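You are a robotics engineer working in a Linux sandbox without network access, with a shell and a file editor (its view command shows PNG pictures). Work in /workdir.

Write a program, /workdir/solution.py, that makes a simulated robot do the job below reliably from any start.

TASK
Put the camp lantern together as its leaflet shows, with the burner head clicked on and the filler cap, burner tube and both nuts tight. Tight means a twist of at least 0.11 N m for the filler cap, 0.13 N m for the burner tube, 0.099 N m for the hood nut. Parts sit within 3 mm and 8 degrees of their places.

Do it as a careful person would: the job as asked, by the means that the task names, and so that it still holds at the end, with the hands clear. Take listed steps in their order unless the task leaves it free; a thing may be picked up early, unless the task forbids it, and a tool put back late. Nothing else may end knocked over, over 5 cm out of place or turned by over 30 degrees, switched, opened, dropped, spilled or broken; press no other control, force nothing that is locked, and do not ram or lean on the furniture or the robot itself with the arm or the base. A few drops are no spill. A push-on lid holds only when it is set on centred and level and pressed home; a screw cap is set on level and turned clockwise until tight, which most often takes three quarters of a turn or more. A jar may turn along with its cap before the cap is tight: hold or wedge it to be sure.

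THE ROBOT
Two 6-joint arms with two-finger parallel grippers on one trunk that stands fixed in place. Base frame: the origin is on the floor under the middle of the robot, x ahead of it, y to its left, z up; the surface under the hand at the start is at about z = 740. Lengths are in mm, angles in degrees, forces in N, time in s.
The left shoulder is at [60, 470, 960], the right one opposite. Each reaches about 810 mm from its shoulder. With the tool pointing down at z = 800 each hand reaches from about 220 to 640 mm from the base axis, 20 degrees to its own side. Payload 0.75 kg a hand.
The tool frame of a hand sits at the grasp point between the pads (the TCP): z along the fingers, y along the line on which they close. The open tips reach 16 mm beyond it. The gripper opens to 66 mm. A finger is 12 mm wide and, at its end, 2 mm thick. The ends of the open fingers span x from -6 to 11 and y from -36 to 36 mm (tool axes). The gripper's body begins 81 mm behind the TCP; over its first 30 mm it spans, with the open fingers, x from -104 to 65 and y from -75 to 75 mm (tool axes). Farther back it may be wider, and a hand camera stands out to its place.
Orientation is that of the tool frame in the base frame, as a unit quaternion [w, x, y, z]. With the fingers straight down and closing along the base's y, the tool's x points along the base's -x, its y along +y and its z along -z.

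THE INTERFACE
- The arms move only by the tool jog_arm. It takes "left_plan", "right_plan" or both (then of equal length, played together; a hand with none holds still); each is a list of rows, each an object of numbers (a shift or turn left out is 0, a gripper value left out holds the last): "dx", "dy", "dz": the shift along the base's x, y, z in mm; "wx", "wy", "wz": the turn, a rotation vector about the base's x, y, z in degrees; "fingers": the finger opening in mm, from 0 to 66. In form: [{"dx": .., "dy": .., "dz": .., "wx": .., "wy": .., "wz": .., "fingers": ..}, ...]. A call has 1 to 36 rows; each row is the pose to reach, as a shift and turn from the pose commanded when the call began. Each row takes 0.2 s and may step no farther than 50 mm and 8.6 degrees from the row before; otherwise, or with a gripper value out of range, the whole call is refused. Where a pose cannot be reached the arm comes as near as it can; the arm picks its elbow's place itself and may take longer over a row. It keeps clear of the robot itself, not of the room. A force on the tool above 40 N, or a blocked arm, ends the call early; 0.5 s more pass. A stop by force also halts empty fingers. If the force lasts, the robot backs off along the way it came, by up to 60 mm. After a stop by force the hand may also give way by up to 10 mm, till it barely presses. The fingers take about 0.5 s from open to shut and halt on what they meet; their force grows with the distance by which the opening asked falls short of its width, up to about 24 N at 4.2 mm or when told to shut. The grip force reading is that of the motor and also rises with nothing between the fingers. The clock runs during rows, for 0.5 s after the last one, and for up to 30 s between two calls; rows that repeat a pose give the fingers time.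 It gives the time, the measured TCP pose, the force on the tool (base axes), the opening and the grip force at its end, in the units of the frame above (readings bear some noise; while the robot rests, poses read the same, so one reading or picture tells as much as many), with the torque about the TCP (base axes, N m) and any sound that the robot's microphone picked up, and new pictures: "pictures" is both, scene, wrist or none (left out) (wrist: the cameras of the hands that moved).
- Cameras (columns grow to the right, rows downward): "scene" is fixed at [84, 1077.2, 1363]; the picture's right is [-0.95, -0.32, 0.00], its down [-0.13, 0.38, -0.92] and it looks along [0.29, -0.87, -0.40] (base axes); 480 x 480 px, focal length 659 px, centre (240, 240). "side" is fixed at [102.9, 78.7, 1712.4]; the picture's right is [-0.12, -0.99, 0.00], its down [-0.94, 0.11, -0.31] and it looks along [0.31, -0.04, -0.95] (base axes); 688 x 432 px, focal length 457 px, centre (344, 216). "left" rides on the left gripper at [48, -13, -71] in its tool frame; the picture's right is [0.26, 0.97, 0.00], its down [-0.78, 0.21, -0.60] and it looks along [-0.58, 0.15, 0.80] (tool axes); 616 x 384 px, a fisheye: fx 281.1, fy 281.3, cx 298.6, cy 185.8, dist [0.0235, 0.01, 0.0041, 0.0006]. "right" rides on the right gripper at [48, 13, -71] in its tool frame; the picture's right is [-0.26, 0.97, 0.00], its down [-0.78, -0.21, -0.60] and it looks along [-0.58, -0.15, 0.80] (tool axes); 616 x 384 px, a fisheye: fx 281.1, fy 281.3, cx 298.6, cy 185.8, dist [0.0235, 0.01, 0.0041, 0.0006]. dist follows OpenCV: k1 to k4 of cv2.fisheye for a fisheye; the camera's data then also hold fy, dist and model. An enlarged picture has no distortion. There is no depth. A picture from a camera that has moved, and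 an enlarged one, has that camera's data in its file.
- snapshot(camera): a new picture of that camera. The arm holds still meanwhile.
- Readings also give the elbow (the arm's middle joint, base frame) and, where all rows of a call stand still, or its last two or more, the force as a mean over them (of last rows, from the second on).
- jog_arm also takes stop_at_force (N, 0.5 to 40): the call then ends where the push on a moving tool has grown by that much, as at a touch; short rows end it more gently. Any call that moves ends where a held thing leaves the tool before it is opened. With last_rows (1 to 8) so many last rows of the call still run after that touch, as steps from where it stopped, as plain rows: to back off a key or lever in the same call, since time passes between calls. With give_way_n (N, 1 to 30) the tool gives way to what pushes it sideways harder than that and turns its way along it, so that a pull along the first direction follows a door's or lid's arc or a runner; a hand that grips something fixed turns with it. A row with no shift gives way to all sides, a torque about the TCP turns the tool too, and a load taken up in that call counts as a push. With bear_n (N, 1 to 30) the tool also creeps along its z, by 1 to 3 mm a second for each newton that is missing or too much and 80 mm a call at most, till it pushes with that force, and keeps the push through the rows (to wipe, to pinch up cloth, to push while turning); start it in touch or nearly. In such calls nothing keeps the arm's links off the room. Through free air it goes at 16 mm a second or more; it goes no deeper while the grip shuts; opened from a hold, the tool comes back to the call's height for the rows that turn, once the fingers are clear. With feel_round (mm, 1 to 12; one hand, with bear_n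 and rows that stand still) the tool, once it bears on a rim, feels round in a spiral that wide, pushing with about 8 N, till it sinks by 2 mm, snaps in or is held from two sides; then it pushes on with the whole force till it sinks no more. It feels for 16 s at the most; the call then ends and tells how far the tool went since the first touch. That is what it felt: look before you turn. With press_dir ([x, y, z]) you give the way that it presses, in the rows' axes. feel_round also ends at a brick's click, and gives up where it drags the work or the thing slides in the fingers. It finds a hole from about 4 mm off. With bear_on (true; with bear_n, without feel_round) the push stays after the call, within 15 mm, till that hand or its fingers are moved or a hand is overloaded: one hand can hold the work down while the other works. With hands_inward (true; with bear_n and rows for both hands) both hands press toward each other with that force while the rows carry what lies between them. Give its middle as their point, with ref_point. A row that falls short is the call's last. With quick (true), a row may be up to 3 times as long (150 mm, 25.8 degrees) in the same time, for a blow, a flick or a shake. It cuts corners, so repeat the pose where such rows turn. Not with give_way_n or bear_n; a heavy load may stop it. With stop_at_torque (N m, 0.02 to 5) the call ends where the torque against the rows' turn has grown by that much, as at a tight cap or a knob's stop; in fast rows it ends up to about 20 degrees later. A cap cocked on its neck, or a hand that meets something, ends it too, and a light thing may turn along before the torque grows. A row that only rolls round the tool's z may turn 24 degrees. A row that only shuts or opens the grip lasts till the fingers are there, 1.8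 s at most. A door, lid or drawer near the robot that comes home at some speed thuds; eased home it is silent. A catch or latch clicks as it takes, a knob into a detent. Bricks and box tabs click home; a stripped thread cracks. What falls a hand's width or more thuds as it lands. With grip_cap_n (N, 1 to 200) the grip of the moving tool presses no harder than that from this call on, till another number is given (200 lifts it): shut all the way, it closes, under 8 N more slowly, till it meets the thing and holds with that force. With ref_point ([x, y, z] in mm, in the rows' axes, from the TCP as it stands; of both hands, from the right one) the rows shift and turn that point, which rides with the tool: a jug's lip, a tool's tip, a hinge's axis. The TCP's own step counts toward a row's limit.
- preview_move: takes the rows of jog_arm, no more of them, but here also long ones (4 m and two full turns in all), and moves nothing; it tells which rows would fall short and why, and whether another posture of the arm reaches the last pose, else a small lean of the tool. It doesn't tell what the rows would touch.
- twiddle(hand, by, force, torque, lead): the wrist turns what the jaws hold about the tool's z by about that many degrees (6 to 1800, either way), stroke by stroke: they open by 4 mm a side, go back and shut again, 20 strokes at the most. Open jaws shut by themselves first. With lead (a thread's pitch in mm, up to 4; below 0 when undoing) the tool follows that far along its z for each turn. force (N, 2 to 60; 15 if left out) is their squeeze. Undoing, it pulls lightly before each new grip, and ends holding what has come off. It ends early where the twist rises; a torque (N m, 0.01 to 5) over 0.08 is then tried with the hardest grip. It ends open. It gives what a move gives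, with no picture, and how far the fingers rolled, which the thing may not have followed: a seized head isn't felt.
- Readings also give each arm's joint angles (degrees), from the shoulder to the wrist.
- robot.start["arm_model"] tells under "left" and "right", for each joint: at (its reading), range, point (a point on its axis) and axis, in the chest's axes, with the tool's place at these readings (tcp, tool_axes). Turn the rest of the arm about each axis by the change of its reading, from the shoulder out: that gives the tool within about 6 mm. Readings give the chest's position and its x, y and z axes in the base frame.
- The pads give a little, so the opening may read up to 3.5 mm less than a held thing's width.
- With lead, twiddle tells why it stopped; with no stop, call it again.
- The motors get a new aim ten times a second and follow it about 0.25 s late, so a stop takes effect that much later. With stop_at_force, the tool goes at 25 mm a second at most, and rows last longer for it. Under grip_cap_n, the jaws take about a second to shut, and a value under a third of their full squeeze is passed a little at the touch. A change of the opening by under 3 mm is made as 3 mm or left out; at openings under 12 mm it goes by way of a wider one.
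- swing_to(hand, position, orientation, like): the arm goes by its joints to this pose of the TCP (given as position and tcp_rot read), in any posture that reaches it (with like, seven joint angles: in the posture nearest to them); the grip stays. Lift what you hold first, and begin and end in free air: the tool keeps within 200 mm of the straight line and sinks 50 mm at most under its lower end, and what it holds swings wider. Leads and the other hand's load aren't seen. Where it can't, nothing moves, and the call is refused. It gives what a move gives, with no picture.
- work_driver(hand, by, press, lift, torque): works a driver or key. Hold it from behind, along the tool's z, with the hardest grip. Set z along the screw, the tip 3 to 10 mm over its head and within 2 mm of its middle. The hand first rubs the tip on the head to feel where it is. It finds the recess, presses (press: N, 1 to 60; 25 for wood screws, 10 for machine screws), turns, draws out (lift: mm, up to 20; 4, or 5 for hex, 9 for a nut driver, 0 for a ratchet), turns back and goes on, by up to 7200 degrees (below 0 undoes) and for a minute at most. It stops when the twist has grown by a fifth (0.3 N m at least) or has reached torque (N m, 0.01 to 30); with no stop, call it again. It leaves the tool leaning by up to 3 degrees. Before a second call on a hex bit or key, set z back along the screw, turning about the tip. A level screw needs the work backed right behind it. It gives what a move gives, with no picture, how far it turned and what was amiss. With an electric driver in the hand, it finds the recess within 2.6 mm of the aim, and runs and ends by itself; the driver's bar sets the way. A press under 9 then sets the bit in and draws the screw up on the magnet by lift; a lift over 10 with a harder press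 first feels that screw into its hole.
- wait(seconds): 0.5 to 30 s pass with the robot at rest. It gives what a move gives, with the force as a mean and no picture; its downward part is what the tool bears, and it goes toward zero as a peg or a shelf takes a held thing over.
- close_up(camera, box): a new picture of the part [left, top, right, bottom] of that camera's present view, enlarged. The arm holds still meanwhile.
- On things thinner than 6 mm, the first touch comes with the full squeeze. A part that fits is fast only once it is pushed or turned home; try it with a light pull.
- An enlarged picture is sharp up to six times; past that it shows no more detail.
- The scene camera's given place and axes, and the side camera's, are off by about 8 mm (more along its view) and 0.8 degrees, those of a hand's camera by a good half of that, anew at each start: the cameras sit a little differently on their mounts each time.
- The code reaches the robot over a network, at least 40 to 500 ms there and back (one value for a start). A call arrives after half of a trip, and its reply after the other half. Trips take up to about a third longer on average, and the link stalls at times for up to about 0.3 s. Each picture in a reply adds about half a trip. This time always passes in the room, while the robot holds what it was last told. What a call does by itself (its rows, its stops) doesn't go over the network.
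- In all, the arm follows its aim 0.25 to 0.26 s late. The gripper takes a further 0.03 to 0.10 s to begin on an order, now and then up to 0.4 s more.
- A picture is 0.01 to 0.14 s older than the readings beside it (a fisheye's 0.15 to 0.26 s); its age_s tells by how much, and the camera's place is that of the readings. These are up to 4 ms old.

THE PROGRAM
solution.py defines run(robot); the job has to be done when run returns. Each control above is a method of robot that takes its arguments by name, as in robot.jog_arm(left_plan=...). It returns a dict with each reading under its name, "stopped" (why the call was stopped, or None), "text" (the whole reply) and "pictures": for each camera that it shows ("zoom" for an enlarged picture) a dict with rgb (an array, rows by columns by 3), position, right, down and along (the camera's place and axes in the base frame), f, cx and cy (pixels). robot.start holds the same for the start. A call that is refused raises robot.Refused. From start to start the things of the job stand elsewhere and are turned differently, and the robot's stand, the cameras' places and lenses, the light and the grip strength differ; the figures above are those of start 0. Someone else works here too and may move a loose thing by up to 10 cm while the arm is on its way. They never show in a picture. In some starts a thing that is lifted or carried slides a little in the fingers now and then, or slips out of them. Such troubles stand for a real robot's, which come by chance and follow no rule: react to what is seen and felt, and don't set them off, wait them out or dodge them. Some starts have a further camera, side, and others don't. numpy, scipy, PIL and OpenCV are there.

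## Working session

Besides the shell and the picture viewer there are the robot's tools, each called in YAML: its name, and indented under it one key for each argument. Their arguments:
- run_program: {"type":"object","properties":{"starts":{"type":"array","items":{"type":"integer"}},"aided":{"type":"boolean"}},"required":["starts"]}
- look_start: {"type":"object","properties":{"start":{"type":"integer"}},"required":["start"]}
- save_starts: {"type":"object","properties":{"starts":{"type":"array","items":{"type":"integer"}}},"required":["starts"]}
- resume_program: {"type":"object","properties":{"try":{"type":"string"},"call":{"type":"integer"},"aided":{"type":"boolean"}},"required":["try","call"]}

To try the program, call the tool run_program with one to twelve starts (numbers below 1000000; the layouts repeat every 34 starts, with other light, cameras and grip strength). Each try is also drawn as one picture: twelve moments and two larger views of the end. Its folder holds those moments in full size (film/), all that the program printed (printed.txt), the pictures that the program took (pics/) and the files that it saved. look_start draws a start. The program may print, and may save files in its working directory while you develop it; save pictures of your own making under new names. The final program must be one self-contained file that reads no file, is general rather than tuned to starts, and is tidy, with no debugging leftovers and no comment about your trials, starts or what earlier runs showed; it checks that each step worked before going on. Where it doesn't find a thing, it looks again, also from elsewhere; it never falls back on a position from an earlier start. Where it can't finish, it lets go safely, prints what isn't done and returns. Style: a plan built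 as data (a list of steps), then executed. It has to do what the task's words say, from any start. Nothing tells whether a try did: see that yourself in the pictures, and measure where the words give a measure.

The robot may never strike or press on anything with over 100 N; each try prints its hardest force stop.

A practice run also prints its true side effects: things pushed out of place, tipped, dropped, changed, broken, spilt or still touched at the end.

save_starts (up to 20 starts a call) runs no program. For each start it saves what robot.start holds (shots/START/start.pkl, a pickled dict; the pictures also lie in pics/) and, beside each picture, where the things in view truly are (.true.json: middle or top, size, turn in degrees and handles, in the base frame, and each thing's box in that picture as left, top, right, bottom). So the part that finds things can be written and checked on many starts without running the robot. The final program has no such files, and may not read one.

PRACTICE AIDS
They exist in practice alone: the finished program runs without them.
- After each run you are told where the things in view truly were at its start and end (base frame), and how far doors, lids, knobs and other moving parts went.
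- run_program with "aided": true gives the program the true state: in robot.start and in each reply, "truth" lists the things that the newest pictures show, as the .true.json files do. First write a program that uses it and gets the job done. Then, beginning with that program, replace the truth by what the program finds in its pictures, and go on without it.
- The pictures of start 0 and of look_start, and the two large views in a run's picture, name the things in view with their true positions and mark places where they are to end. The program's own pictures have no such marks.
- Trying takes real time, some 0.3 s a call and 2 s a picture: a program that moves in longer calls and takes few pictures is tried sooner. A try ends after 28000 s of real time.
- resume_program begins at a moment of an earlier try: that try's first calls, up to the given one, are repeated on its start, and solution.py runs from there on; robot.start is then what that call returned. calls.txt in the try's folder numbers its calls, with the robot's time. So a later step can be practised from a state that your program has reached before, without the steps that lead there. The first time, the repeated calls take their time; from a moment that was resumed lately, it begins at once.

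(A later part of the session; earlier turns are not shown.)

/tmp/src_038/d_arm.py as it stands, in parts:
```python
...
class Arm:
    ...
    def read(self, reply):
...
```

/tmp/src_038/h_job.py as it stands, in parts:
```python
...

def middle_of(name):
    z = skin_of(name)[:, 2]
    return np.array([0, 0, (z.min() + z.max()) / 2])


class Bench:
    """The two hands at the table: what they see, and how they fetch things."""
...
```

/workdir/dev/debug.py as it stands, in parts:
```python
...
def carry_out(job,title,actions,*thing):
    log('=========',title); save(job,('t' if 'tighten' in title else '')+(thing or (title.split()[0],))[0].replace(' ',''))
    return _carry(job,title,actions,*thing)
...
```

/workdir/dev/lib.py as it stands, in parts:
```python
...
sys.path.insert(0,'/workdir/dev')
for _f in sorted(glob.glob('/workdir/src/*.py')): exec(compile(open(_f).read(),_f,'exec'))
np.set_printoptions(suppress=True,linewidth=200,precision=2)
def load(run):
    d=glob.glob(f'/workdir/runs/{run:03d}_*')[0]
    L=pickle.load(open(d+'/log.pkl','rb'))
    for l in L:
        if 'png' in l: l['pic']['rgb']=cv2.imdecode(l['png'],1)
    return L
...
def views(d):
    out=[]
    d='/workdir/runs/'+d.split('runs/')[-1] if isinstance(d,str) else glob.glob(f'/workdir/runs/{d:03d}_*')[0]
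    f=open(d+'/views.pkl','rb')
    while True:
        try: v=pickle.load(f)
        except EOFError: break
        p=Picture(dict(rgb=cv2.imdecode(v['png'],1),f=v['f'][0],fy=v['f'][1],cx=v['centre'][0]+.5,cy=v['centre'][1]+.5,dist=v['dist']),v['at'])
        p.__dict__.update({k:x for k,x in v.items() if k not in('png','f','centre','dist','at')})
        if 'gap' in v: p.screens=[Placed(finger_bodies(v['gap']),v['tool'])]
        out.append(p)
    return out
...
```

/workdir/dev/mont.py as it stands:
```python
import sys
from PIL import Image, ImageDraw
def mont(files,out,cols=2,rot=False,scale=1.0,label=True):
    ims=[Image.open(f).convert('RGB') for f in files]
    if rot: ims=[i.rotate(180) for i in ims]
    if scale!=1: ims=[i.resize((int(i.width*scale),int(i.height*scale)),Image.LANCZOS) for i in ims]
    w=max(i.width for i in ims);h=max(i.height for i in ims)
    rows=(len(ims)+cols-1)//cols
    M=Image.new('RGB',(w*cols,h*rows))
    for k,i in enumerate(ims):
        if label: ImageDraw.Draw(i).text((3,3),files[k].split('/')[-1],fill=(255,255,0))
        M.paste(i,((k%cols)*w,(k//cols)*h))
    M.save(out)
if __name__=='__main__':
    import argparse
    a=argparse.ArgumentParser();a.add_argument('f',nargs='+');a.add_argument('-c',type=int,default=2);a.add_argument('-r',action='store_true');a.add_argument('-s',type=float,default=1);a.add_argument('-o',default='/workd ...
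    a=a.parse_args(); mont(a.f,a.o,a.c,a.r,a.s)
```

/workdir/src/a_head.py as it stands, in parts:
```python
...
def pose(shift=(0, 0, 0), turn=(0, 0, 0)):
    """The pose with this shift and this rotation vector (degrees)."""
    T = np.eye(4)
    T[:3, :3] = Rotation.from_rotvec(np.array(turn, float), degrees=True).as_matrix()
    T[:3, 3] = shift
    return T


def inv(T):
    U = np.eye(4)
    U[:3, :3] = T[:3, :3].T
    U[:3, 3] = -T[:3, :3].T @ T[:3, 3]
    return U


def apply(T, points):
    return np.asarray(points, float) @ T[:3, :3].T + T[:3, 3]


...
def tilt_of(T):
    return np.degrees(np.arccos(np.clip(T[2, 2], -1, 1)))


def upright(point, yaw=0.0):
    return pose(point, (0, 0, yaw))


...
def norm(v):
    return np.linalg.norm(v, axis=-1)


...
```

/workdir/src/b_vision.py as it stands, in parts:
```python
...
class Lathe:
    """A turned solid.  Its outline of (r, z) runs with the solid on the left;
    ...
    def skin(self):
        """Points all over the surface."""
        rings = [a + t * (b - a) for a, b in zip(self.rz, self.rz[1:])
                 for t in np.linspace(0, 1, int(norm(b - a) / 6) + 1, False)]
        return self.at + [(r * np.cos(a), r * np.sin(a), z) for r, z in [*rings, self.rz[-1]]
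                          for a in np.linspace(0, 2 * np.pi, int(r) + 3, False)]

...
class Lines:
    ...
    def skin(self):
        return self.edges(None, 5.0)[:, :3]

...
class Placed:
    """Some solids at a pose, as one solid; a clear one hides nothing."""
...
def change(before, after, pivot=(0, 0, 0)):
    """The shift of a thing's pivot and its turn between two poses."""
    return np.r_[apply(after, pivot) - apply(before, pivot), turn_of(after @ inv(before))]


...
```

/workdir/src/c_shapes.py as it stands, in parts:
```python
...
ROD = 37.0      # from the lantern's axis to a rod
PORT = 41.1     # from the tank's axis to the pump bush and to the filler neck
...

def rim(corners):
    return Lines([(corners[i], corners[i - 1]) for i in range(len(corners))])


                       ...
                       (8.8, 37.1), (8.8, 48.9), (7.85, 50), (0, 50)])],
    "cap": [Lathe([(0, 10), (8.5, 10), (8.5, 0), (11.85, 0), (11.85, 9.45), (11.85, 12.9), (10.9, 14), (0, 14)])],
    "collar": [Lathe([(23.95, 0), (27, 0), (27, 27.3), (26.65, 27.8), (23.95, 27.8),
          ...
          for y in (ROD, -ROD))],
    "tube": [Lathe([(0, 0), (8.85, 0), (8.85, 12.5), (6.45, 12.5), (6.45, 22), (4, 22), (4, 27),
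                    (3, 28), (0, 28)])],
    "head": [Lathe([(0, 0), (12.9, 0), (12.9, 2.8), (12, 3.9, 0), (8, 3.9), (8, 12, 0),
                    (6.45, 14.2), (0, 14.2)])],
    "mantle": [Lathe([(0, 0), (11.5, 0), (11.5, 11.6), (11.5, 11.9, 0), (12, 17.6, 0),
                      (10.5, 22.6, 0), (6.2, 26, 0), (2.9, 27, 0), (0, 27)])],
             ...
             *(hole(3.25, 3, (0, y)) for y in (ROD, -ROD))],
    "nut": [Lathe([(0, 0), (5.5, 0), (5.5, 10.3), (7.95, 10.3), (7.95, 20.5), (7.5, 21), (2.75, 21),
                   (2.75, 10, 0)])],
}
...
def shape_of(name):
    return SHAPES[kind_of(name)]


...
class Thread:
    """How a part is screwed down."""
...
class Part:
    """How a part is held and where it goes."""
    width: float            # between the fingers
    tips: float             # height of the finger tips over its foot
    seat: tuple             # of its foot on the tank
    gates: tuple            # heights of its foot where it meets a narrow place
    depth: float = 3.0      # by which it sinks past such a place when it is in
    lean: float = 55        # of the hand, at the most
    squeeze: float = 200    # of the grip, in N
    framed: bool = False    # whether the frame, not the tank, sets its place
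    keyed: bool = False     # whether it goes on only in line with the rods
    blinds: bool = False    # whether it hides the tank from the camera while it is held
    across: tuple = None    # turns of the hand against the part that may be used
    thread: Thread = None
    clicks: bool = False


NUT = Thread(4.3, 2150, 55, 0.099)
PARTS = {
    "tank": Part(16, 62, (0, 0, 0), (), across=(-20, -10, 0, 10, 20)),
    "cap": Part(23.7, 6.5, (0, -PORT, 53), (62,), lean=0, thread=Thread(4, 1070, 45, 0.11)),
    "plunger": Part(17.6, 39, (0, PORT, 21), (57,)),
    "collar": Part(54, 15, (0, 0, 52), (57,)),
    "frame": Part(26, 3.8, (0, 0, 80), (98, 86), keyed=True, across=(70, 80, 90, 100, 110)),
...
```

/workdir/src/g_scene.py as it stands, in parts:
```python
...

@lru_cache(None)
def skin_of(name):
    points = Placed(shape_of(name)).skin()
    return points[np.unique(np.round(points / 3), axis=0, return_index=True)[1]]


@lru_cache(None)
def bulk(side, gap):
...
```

View /workdir/dev/m.png

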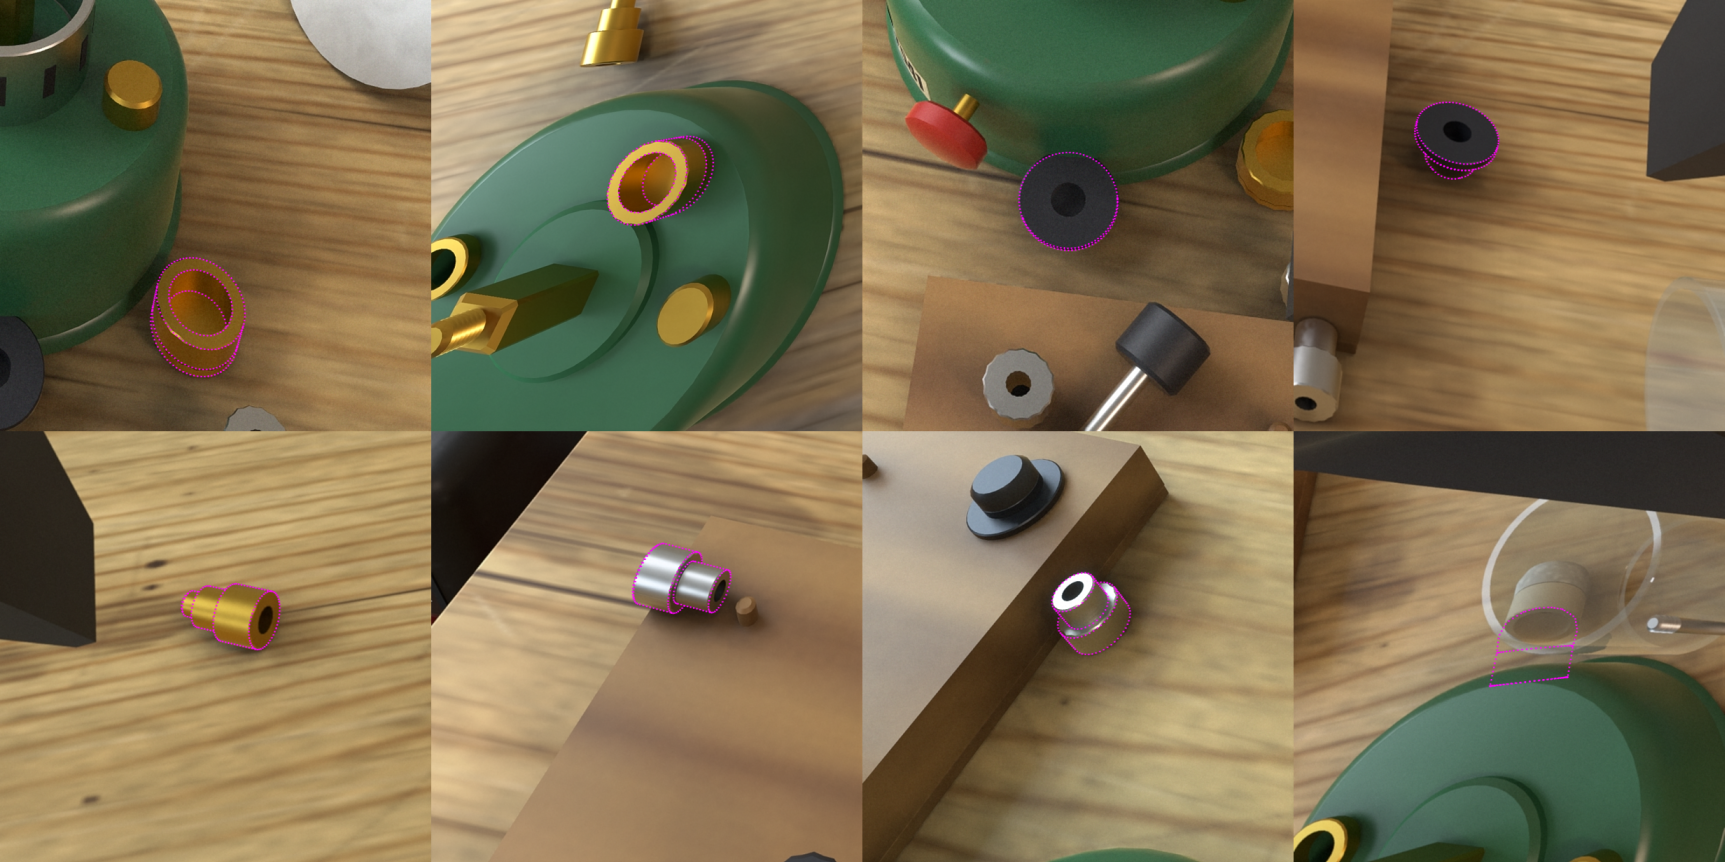

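```bash
cd /workdir/dev; cat > d5.py <<'EOF'
from lib import *
for d in sorted(glob.glob('/workdir/runs/03[78]_*')):
    last=None;out=[]
    f=open(d+'/views.pkl','rb')
    while True:
        try: v=pickle.load(f)
        except EOFError: break
        if v['tag'].startswith('held'):
            n=v['tag'][5:]; H=inv(v['tool'])@v['found']; z=v['found'][2,3]
            if last and last[0]==n and v['call']-last[2]<8:
                c=change(last[1],H,(0,0,PARTS[n].tips))
                if norm(c[:3])>1.0 or norm(c[3:])>2 or last[3]-v['share']>.12: out.append(f"{n}{np.round(c,1)} {last[3]:.2f}>{v['share']:.2f}".replace('  ',' '))
            last=n,H,v['call'],v['share']
    print(d[-3:],'; '.join(out))
EOF
python3 d5.py | sed 's/  */ /g; s/\[ /[/g; s/ \]/]/g'; cd ..; for s in 111 121 118; do grep -e 'look block' -e 'look tube' -e 'look cap' -e ==== runs/038_start$s/out.txt | cut -c1-48 | head -22 | tr '\n' '|' | sed 's/ at [^|]*//g; s/look //g; s/share //g; s/=========//g'; echo; done
```

```text
100 
101 
102 
103 
104 
105 
106 
107 
108 frame[0.1 -0.1 0.3 0.1 0.1 2.4] 0.85>0.85; tube[-0.2 -0. 2.3 -0.3 0.1 -0.] 0.84>0.92
109 collar[1. -0.2 2.9 0.2 0.3 -0.] 0.90>0.95; frame[-0.1 -0. 2.9 0.4 -0.1 -3.4] 0.80>0.80; tube[0.3 -0.1 5.7 0.1 0.3 0.] 0.86>0.92; head[0.5 0. 1.8 -0.1 -0.5 0.] 0.73>0.80
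110 hood[0.9 0.1 0.6 -0.5 -1.2 0.7] 0.49>0.46
111 
112 
113 collar[1. -0. 2.5 0.1 1.5 -0.] 0.87>0.86; tube[0.3 -0. 1.6 -0.3 -0.3 -0.] 0.86>0.86; globe[2.3 -0.2 8.6 0.4 2.6 -0.] 0.67>0.71
114 
115 
116 
117 cap[0.4 -0.2 1.1 0.1 0.5 -0.] 0.83>0.86; hood[0.1 -0. 0.9 0.2 0.3 -0.1] 0.81>0.68; hood[-0.3 -0.3 4.1 0.3 -1.3 1.3] 0.68>0.68
118 
119 
120 cap[0.1 -0.2 2.4 -0.3 -0.1 -0.] 0.88>0.93
121 
[0 0s]  find the parts|[14 20s] block 0.36 n 811|[16 22s] block 0.24 n 863|[40 51s] block 0.29 n 675|[48 65s] block 0.70 n 865|[48 65s]  slide the tank within reach|[85 122s]  screw on the filler cap|[89 129s] block 0.69 n 785|[91 132s] cap 0.68 n 308|[94 135s] block 0.75 n 562|[96 138s] cap 0.69 n 316|[284 409s]  put in the pump plunger|[288 417s] block 0.67 n 513|[293 423s] block 0.67 n 409|[337 477s]  put on the collar|[382 540s]  put on the frame|[465 659s]  screw on the burner tube|[470 672s] block 0.73 n 547|[472 674s] tube 0.57 n 321|[475 677s] block 0.56 n 448|[477 679s] tube 0.03 n 306|[479 681s] tube 0.04 n 63|
[0 0s]  find the parts|[12 15s] block 0.35 n 831|[14 18s] block 0.38 n 507|[44 58s] block 0.39 n 434|[54 74s] block 0.75 n 663|[68 104s]  slide the tank within reach|[155 246s]  screw on the filler cap|[159 254s] block 0.78 n 594|[161 256s] cap 0.72 n 316|[164 259s] block 0.76 n 484|[166 261s] cap 0.74 n 318|[341 515s]  put in the pump plunger|[345 524s] block 0.74 n 520|[350 529s] block 0.77 n 428|[394 580s]  put on the collar|[436 638s]  put on the frame|[497 719s]  screw on the burner tube|[502 732s] block 0.80 n 485|[504 734s] tube 0.63 n 322|[507 737s] block 0.62 n 433|[509 739s] tube 0.01 n 318|[511 740s] tube 0.02 n 43|
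[0 0s]  find the parts|[14 21s] block 0.35 n 779|[44 63s] block 0.29 n 803|[46 66s] block 0.30 n 782|[60 90s] block 0.76 n 872|[62 93s]  slide the tank within reach|[95 163s]  screw on the filler cap|[99 171s] block 0.73 n 733|[101 174s] cap 0.73 n 315|[104 178s] block 0.63 n 577|[106 180s] cap 0.08 n 314|[108 182s] cap 0.10 n 130|[117 195s] block 0.31 n 728|[123 207s] block 0.38 n 395|[125 210s] block 0.40 n 432|[127 213s] block 0.31 n 795|[133 226s] block 0.23 n 768|[139 238s] block 0.26 n 904|[145 252s] block 0.72 n 517|[149 260s] block 0.66 n 748|[151 262s] cap 0.07 n 315|[153 264s] cap 0.13 n 285|
```

```bash
cd /workdir; python3 - <<'EOF'
def sub(f,a,b,n=1):
    p='/workdir/src/'+f; s=open(p).read(); assert s.count(a)>=1,(f,a); open(p,'w').write(s.replace(a,b) if n==0 else s.replace(a,b,n))
# ---- shapes
sub('c_shapes.py','''    "cap": [Lathe([(0, 10), (8.5, 10), (8.5, 0), (11.85, 0), (11.85, 9.45), (11.85, 12.9), (10.9, 14), (0, 14)])],''',
'''    "cap": [Lathe([*bore(8.45), (11.85, 0), (11.85, 9.45), (11.85, 12.9), (10.9, 14), (0, 14)])],''')
sub('c_shapes.py','''def rim(corners):''','''def bore(radius):
    """The start of the outline of a part that is hollow from below."""
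    return [(0, 9), (radius, 9, 0), (radius, 0)]


def rim(corners):''')
sub('c_shapes.py','''    "tube": [Lathe([(0, 0), (8.85, 0), (8.85, 12.5), (6.45, 12.5), (6.45, 22), (4, 22), (4, 27),
                    (3, 28), (0, 28)])],
    "head": [Lathe([(0, 0), (12.9, 0),''','''    "tube": [Lathe([*bore(4.3), (8.85, 0), (8.85, 12.5), (6.45, 12.5), (6.45, 22), (4, 22), (4, 27),
                    (3, 28), (0, 28)])],
    "head": [Lathe([*bore(4.4), (12.9, 0),''')
sub('c_shapes.py','''    "mantle": [Lathe([(0, 0), (11.5, 0),''','''    "mantle": [Lathe([*bore(8.5), (11.5, 0),''')
sub('c_shapes.py','''    "nut": [Lathe([(0, 0), (5.5, 0), (5.5, 10.3), (7.95, 10.3), (7.95, 20.5), (7.5, 21), (2.75, 21),
                   (2.75, 10, 0)])],''','''    "nut": [Lathe([(2.75, 0), (5.5, 0), (5.5, 10.3), (7.95, 10.3), (7.95, 20.5), (7.5, 21),
                   (2.75, 21), (2.75, 0)])],''')
sub('c_shapes.py','''    thread: Thread = None
    clicks: bool = False
''','''    tumbles: tuple = (90,)  # tilts at which it may come to rest after a fall
    stands: bool = True     # whether it can be stood on its foot
    thread: Thread = None
    clicks: bool = False
''')
s=open('/workdir/src/c_shapes.py').read(); i=s.index('NUT = Thread')
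s=s[:i]+'''NUT = dict(lean=0, framed=True, tumbles=(90, 180), thread=Thread(4.3, 2150, 55, 0.099))
PARTS = {
    "tank": Part(16, 62, (0, 0, 0), (), across=(-20, -10, 0, 10, 20), tumbles=()),
    "cap": Part(23.7, 6.5, (0, -PORT, 53), (62,), lean=0, tumbles=(90, 180),
                thread=Thread(4, 1070, 45, 0.11)),
    "plunger": Part(17.6, 39, (0, PORT, 21), (57,), tumbles=(84,), stands=False),
    "collar": Part(54, 15, (0, 0, 52), (57,)),
    "frame": Part(26, 3.8, (0, 0, 80), (98, 86), keyed=True, across=(70, 80, 90, 100, 110),
                  tumbles=(116,)),
    "tube": Part(17.7, 6.5, (0, 0, 88), (98,), lean=0, thread=Thread(5, 1470, 22, 0.13)),
    "head": Part(16, 5, (0, 0, 110), (116,), depth=1.3, lean=20, tumbles=(118, 180), clicks=True),
    "mantle": Part(23, 7, (0, 0, 114), (124.2,), squeeze=14),
    "globe": Part(58.2, 50, (0, 0, 83), (165, 89), squeeze=16, framed=True),
    "hood": Part(42, 5, (0, 0, 151), (165,), framed=True, keyed=True, blinds=True,
                 across=tuple(range(30, 151, 10)), tumbles=()),
    "nut 1": Part(15.9, 15.5, (0, ROD, 154), (165,), **NUT),
    "nut 2": Part(15.9, 15.5, (0, -ROD, 154), (165,), **NUT),
}


@lru_cache(None)
def skin_of(name):
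    points = Placed(shape_of(name)).skin()
    return points[np.unique(np.round(points / 3), axis=0, return_index=True)[1]]


@lru_cache(None)
def length_of(name):
    return Placed(shape_of(name)).skin()[:, 2].max()


def middle_of(name):
    return np.array([0, 0, length_of(name) / 2])


def resting(name, point, yaw=0.0, tilt=0.0):
    """The pose of a thing that rests at a tilt, with its middle over a point."""
    tipped = pose(turn=(0, tilt, 0))
    lowest = apply(tipped, Placed(shape_of(name)).skin())[:, 2].min()
    return upright(point, yaw) @ pose((-apply(tipped, middle_of(name))[0], 0, -lowest)) @ tipped


def lies(at):
    """Whether a part at this pose is on its side."""
    return 45 < tilt_of(at) < 135
'''
open('/workdir/src/c_shapes.py','w').write(s)
sub('g_scene.py','''@lru_cache(None)
def skin_of(name):
    points = Placed(shape_of(name)).skin()
    return points[np.unique(np.round(points / 3), axis=0, return_index=True)[1]]


''','')
sub('h_job.py','''def middle_of(name):
    z = skin_of(name)[:, 2]
    return np.array([0, 0, (z.min() + z.max()) / 2])


''','')
EOF
cd dev; cat > d6.py <<'EOF'
from lib import *
import re
# how late is each thing found in the survey?
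for d in sorted(glob.glob('/workdir/runs/03[789]_*')):
    t=open(d+'/out.txt').read().split('slide the tank')[0]
    L=re.findall(r'\[(\d+) \d+s\] look (\w+) share (\S+)',t)
    last={n:c for c,n,s in L}; cnt={n:sum(1 for _,m,_ in L if m==n) for n in last}
    print(d[-3:],' '.join(f"{n[:2]}{last[n]}"+('*%d'%cnt[n] if cnt[n]>1 else '') for n in last))
EOF
python3 d6.py
```

```text
100 ta12 bl14 ho16 fr18 co20 ma22 gl40*4
101 ta80*7 bl16 ho18 fr74*9 co24 ma26 gl54*4
102 ta12 bl54*5 ho18 fr56*6 co24 ma26 gl28
103 ta12 bl48*6 ho18 fr20 co22 ma24 gl26
104 ta14*2 bl16 ho18 fr44*3 co24 ma26 gl46*4
105 ta12 bl14 ho16 fr18 co20 ma22 gl24
106 ta12 bl14 ho16 fr50*7 co24 ma26 gl28
107 ta12 bl50*2 ho16 fr52*7 co24 ma26 gl28
108 ta12 bl50*4 ho16 fr18 co20 ma22 gl44*4
109 ta12 bl14 ho16 fr18 co20 ma54*7 gl48*3
110 ta12 bl54*3 ho42*2 fr56*7 co24 ma26 gl28
111 ta12 bl48*4 ho18 fr20 co22 ma24 gl42*3
112 ta12 bl14 ho16 fr18 co20 ma22 gl26*2
113 ta12 bl44*4 ho18 fr20 co22 ma24 gl26
114 ta12 bl14 fr16 co18 ma20 gl40*4 ho38
115 bl12 ho14 fr16 co18 ma20 gl22 ta34
116 ta12 bl74*5 ho54*2 fr76*7 co24 ma78*7 gl68*4
117 ta12 bl50*4 ho18 fr44*4 co24 ma26 gl28
118 ta12 bl60*4 ho16 fr62*7 co24 ma26 gl54*4
119 ta12 bl14 ho16 fr66*7 co24 ma88*13 gl60*4
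120 ta14*2 bl50*5 ho18 fr22*2 co24 ma26 gl28
121 bl54*4 ho46*2 fr48*4 co24 ma26 gl28 ta68*5
122 ta12 bl52*3 ho18 fr54*7 co26 ma28 gl30
123 ta12 bl14 ho42*4 fr22 co24 ma26 gl44*3
124 ta12 bl48*3 ho42*2 fr22*3 co24 ma26 gl28
125 ta12 bl14 ho40*2 fr18 co20 ma22 gl44*5
126 ta12 bl52*5 ho18 fr46*4 co26 ma28 gl30
127 ta78*7 bl62*5 ho52*3 fr20 co22 ma24 gl56*5
128 ta12 bl54*5 ho16 fr18 co20 ma22 gl86*15
129 ta12 bl54*5 ho18 fr22*2 co24 ma26 gl48*4
```

```bash
cd /workdir; for s in 116 119; do sed -n '1,/slide the tank/p' runs/038_start$s/out.txt | grep -e look -e fingers | sed 's/  */ /g; s/\[ /[/g; s/ \]/]/g; s/look //; s/share //' | cut -c1-110; done; python3 dev/mont.py $(ls runs/038_start116/v00[0-7]*{block,frame,mantle}.jpg | sort | head -18) -c 6 -s 0.5
```

```text
[8 14s] fingers left True [-8.39 2.29 4.33]
[12 18s] tank 0.77 n 382 at [517.83 -10.02 740.95] -0.7 step [31.78 -18.2 0.89 -2.14 1.69 -0.64]
[14 24s] block 0.36 n 858 at [510.72 226.89 740.16] 167.1 step [8.22 -0.61 0.16 0.01 -0.02 -2.87]
[16 27s] hood 0.34 n 107 at [538.81 -79.94 739.26] 15.6 step [6.33 15.04 -0.74 0.16 0.15 15.57]
[18 30s] frame 0.15 n 1104 at [632.23 304.4 739.98] 2.3 step [-57.79 -28.08 -0.02 -0.03 -0.03 2.33]
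[20 34s] frame 0.17 n 1175 at [619.36 305.52 739.38] -2.6 step [-18.09 -19.45 -0.62 -0.05 0.07 -2.58]
[22 38s] frame 0.17 n 1041 at [540.75 290.02 739.85] -0.9 step [-24.24 -44.97 -0.15 -0.02 0.02 -0.85]
[24 41s] collar 0.81 n 544 at [599.69 223.99 740.3] 0.1 step [12.2 -1.02 0.3 0.06 0.05 0.05]
[26 43s] mantle 0.33 n 120 at [702.99 265.51 740.05] 0.1 step [37.99 23.01 0.05 0.03 0.01 0.05]
[28 45s] mantle 0.45 n 92 at [843.59 283.83 740.19] 0.0 step [43.58 18.82 0.19 0.04 -0.01 0.04]
[30 48s] mantle 0.37 n 120 at [710.12 191.53 739.95] -0.1 step [47.62 -20.97 -0.05 0. 0.01 -0.09]
[32 50s] globe 0.11 n 588 at [563.26 269.01 739.98] -0.1 step [-34.24 -38.48 -0.02 -0.01 0. -0.08]
[34 52s] globe 0.10 n 518 at [606.58 277.05 739.87] -0.1 step [-30.92 -37.94 -0.13 -0.02 -0. -0.09]
[36 54s] globe 0.14 n 502 at [654.12 272.59 740.16] -0.2 step [-23.39 -37.42 0.16 0.02 -0.01 -0.16]
[44 69s] fingers right True [6.15 2.34 -1.87]
[48 74s] block 0.33 n 696 at [547.78 -309.78 738.06] 24.7 step [27.66 0.03 -1.94 0.87 -0.44 -10.28]
[50 77s] block 0.24 n 946 at [497.39 -249.8 751.8] -100.7 step [-10.68 -14.67 11.78 -0.77 -2.37 9.29]
[52 80s] block 0.39 n 504 at [475.13 192.79 717.06] -63.5 step [10.4 16.07 -22.97 -3.38 0.88 -8.55]
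[54 84s] hood 0.82 n 486 at [597.5 -144.8 738.14] -8.2 step [4.97 0.44 -1.86 -1.69 -0.36 -8.21]
[56 87s] frame 0.21 n 1197 at [511.55 -258.06 740.01] 12.4 step [-20.96 6.96 0.01 -0.03 -0. 12.42]
[58 90s] frame 0.20 n 828 at [658.37 -311.9 740.05] -0.7 step [75.86 -31.89 0.05 -0.01 -0. -0.69]
[60 94s] frame 0.36 n 420 at [471.08 173.94 740.08] 79.3 step [13.58 21.42 0.08 0.02 -0.02 79.3]
[62 97s] mantle 0.36 n 110 at [727.33 -122.02 740.01] -0.0 step [19.83 2.98 0.01 -0.03 0.01 -0.02]
[64 100s] mantle 0.35 n 46 at [688.73 260.02 740.38] -0.2 step [41.23 25.01 0.38 0.05 0.03 -0.18]
[66 102s] mantle 0.36 n 48 at [689.3 264.65 739.79] -0.3 step [24.32 9.65 -0.21 0. 0.08 -0.31]
[68 104s] globe 0.60 n 541 at [512.14 -255.71 739.85] -0.4 step [9.72 -3.18 -0.15 -0.04 0.12 -0.36]
[74 116s] block 0.76 n 832 at [423.8 181.42 739.94] -12.7 step [-1.18 -0.82 -0.06 -1.13 0.05 -2.72]
[76 120s] frame 0.85 n 275 at [376.36 -84.36 739.64] -16.6 step [6.26 5.62 -0.36 0.05 -0.13 -16.65]
[78 123s] mantle 0.78 n 102 at [632.81 47.76 740.35] -0.0 step [-4.71 7.77 0.35 -0.03 -0.05 -0.]
[8 15s] fingers left True [-2.44 -3.24 -0.61]
[12 19s] tank 0.77 n 522 at [524.16 -11.44 744.08] -2.2 step [28.76 -18.4 4.08 -0.63 -0.48 -2.25]
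[14 25s] block 0.82 n 834 at [474.6 195.78 740.2] 10.5 step [-2.88 0.77 0.2 0.06 0.07 0.45]
[16 28s] hood 0.90 n 127 at [596.22 -141.75 739.76] -6.9 step [16.22 30.74 -0.24 0.04 0. -6.9]
[18 33s] frame 0.12 n 1270 at [632.56 303.15 740.09] -3.4 step [-32.45 -29.36 0.09 0. -0.02 -3.38]
[20 37s] frame 0.15 n 1085 at [652.36 302.19 739.88] 0.5 step [-65.14 -40.31 -0.12 -0.01 0.01 0.49]
[22 44s] frame 0.15 n 1200 at [595.87 304.64 739.98] -1.2 step [-16.63 -20.35 -0.02 -0.01 0.01 -1.16]
[24 48s] collar 0.86 n 463 at [684.92 202.19 739.47] 0.0 step [-12.55 -0.31 -0.53 0.01 0.09 0.04]
[26 51s] mantle 0.36 n 109 at [757.21 142.25 740.] 0.2 step [39.71 19.76 -0. -0.02 0. 0.16]
[28 53s] mantle 0.00 n 0 at [522.72 266.51 738.35] 0.0 step [-9.78 -0.99 -1.65 0. 0. 0.]
[30 55s] mantle 0.44 n 103 at [752.73 72.41 739.62] 0.0 step [40.24 -15.1 -0.38 0.02 0.04 0.01]
[32 58s] globe 0.05 n 480 at [585.93 307.87 740.03] 0.0 step [-21.58 -7.13 0.03 -0. -0.01 0.01]
[34 60s] globe 0.09 n 557 at [610.33 290.95 739.99] -0.1 step [-37.17 -29.04 -0.01 -0.01 -0. -0.06]
[36 63s] globe 0.13 n 449 at [748.51 264.35 739.97] -0.2 step [-36.48 -45.65 -0.03 0.01 0.01 -0.22]
[44 79s] fingers right True [0.22 1.35 6.03]
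[48 84s] frame 0.19 n 1111 at [507.58 -259.32 733.75] 13.9 step [-2.25 4.15 -6.28 2.11 -0.02 13.92]
[50 88s] frame 0.21 n 844 at [629.49 -313.71 755.06] 1.6 step [67.83 -32.9 15.01 -1.14 -2.25 1.55]
[52 93s] frame 0.40 n 88 at [533.98 240.66 722.7] 71.0 step [-47.1 -45.63 -17.33 -2.34 -0.26 71.02]
[54 96s] mantle 0.40 n 117 at [724.9 -293.49 752.28] 0.5 step [4.76 -22.72 12.26 -3.25 -0.57 0.5]
[56 99s] mantle 0.55 n 92 at [826.32 -313.41 735.98] -0.4 step [21.61 -27.74 -4.04 -2.86 1.24 -0.35]
[58 102s] mantle 0.44 n 109 at [725.34 -293.79 751.76] 0.5 step [-37.28 -13.06 11.74 -3.11 -0.49 0.52]
[60 105s] globe 0.67 n 521 at [489.77 -253.97 744.28] 1.4 step [4.09 -2.61 4.25 -2.31 -1.12 1.38]
[66 118s] frame 0.81 n 541 at [382.07 -35.98 743.17] 6.1 step [1.91 -0.13 3.16 -1.17 -0.15 6.06]
[68 121s] mantle 0.30 n 92 at [727.76 130.22 740.09] 0.1 step [15.26 10.22 0.09 0.03 -0. 0.08]
[70 124s] mantle 0.00 n 0 at [517.8 263.75 743.49] 0.0 step [-2.2 -1.25 3.49 0. 0. 0.]
[72 126s] mantle 0.30 n 85 at [791.04 94.93 740.14] -0.1 step [-8.96 -22.57 0.14 -0. -0.01 -0.1]
[78 139s] mantle 0.37 n 103 at [720.47 -298.69 746.87] -2.0 step [15.35 -28.18 6.85 -2.15 -0.57 -2.05]
[80 142s] mantle 0.43 n 86 at [797.4 -317.92 738.67] -1.3 step [-9.98 -20.09 -1.33 -1.38 0.49 -1.3]
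[82 144s] mantle 0.38 n 101 at [739.34 -185.99 740.19] -0.4 step [34.34 19.13 0.19 -0.55 -0.01 -0.44]
[88 158s] mantle 0.83 n 149 at [625.52 47.93 741.09] -0.2 step [-7. -2.08 1.09 0.04 -0.11 -0.16]
```

View /workdir/dev/m.png

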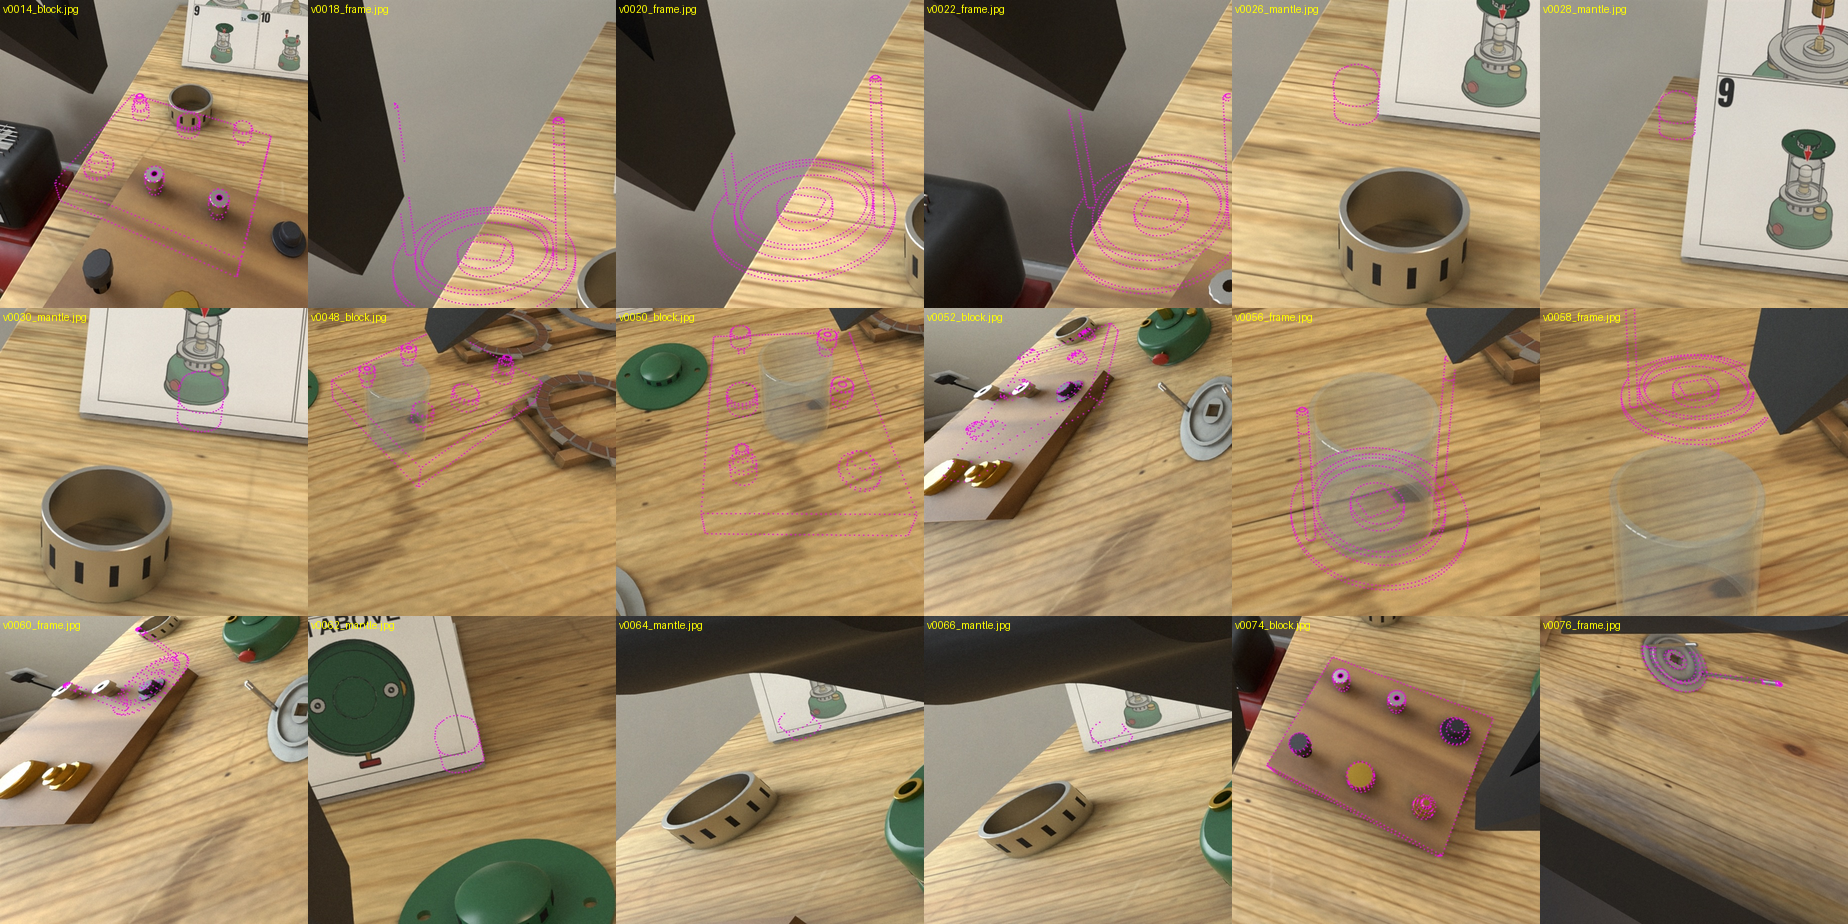

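```bash
cd /workdir; ls; wc -l src/*; ls dev; cat dev/build.sh
```

```text
__pycache__
dev
pics
runs
shots
solution.py
src
start0
   73 src/a_head.py
  380 src/b_vision.py
  147 src/c_shapes.py
  218 src/d_arm.py
  103 src/e_hand.py
   74 src/f_search.py
  250 src/g_scene.py
  295 src/h_job.py
  286 src/i_build.py
 1826 total
an1.py
an2.py
an3.py
an4.py
b1.py
ba.py
base.py
blob.py
build.sh
c1.py
ck.py
d1.py
d2.py
d3.py
d4.py
d5.py
d6.py
debug.py
f1.py
f2.py
h1.py
kin.py
layouts.py
lib.py
ls.py
m.png
m1.png
m2.png
mont.py
n1.py
o.sh
p1.py
p2.py
plot.py
q.sh
s1.py
s2.py
s3.py
s4.py
s5.py
s6.py
shapes0.py
sum.sh
t1.py
t2.py
t3.py
t4.py
t5.py
t6.py
t7.py
t8.py
t_drop.py
tw.py
v1.py
v2.py
x1.py
x2.py
x3.py
x4.py
#!/bin/bash
# build.sh [extra files]: src/*.py (+ extras) -> solution.py
cd /workdir; cat src/*.py "$@" > solution.py; python3 -m py_compile solution.py && wc -l solution.py
```

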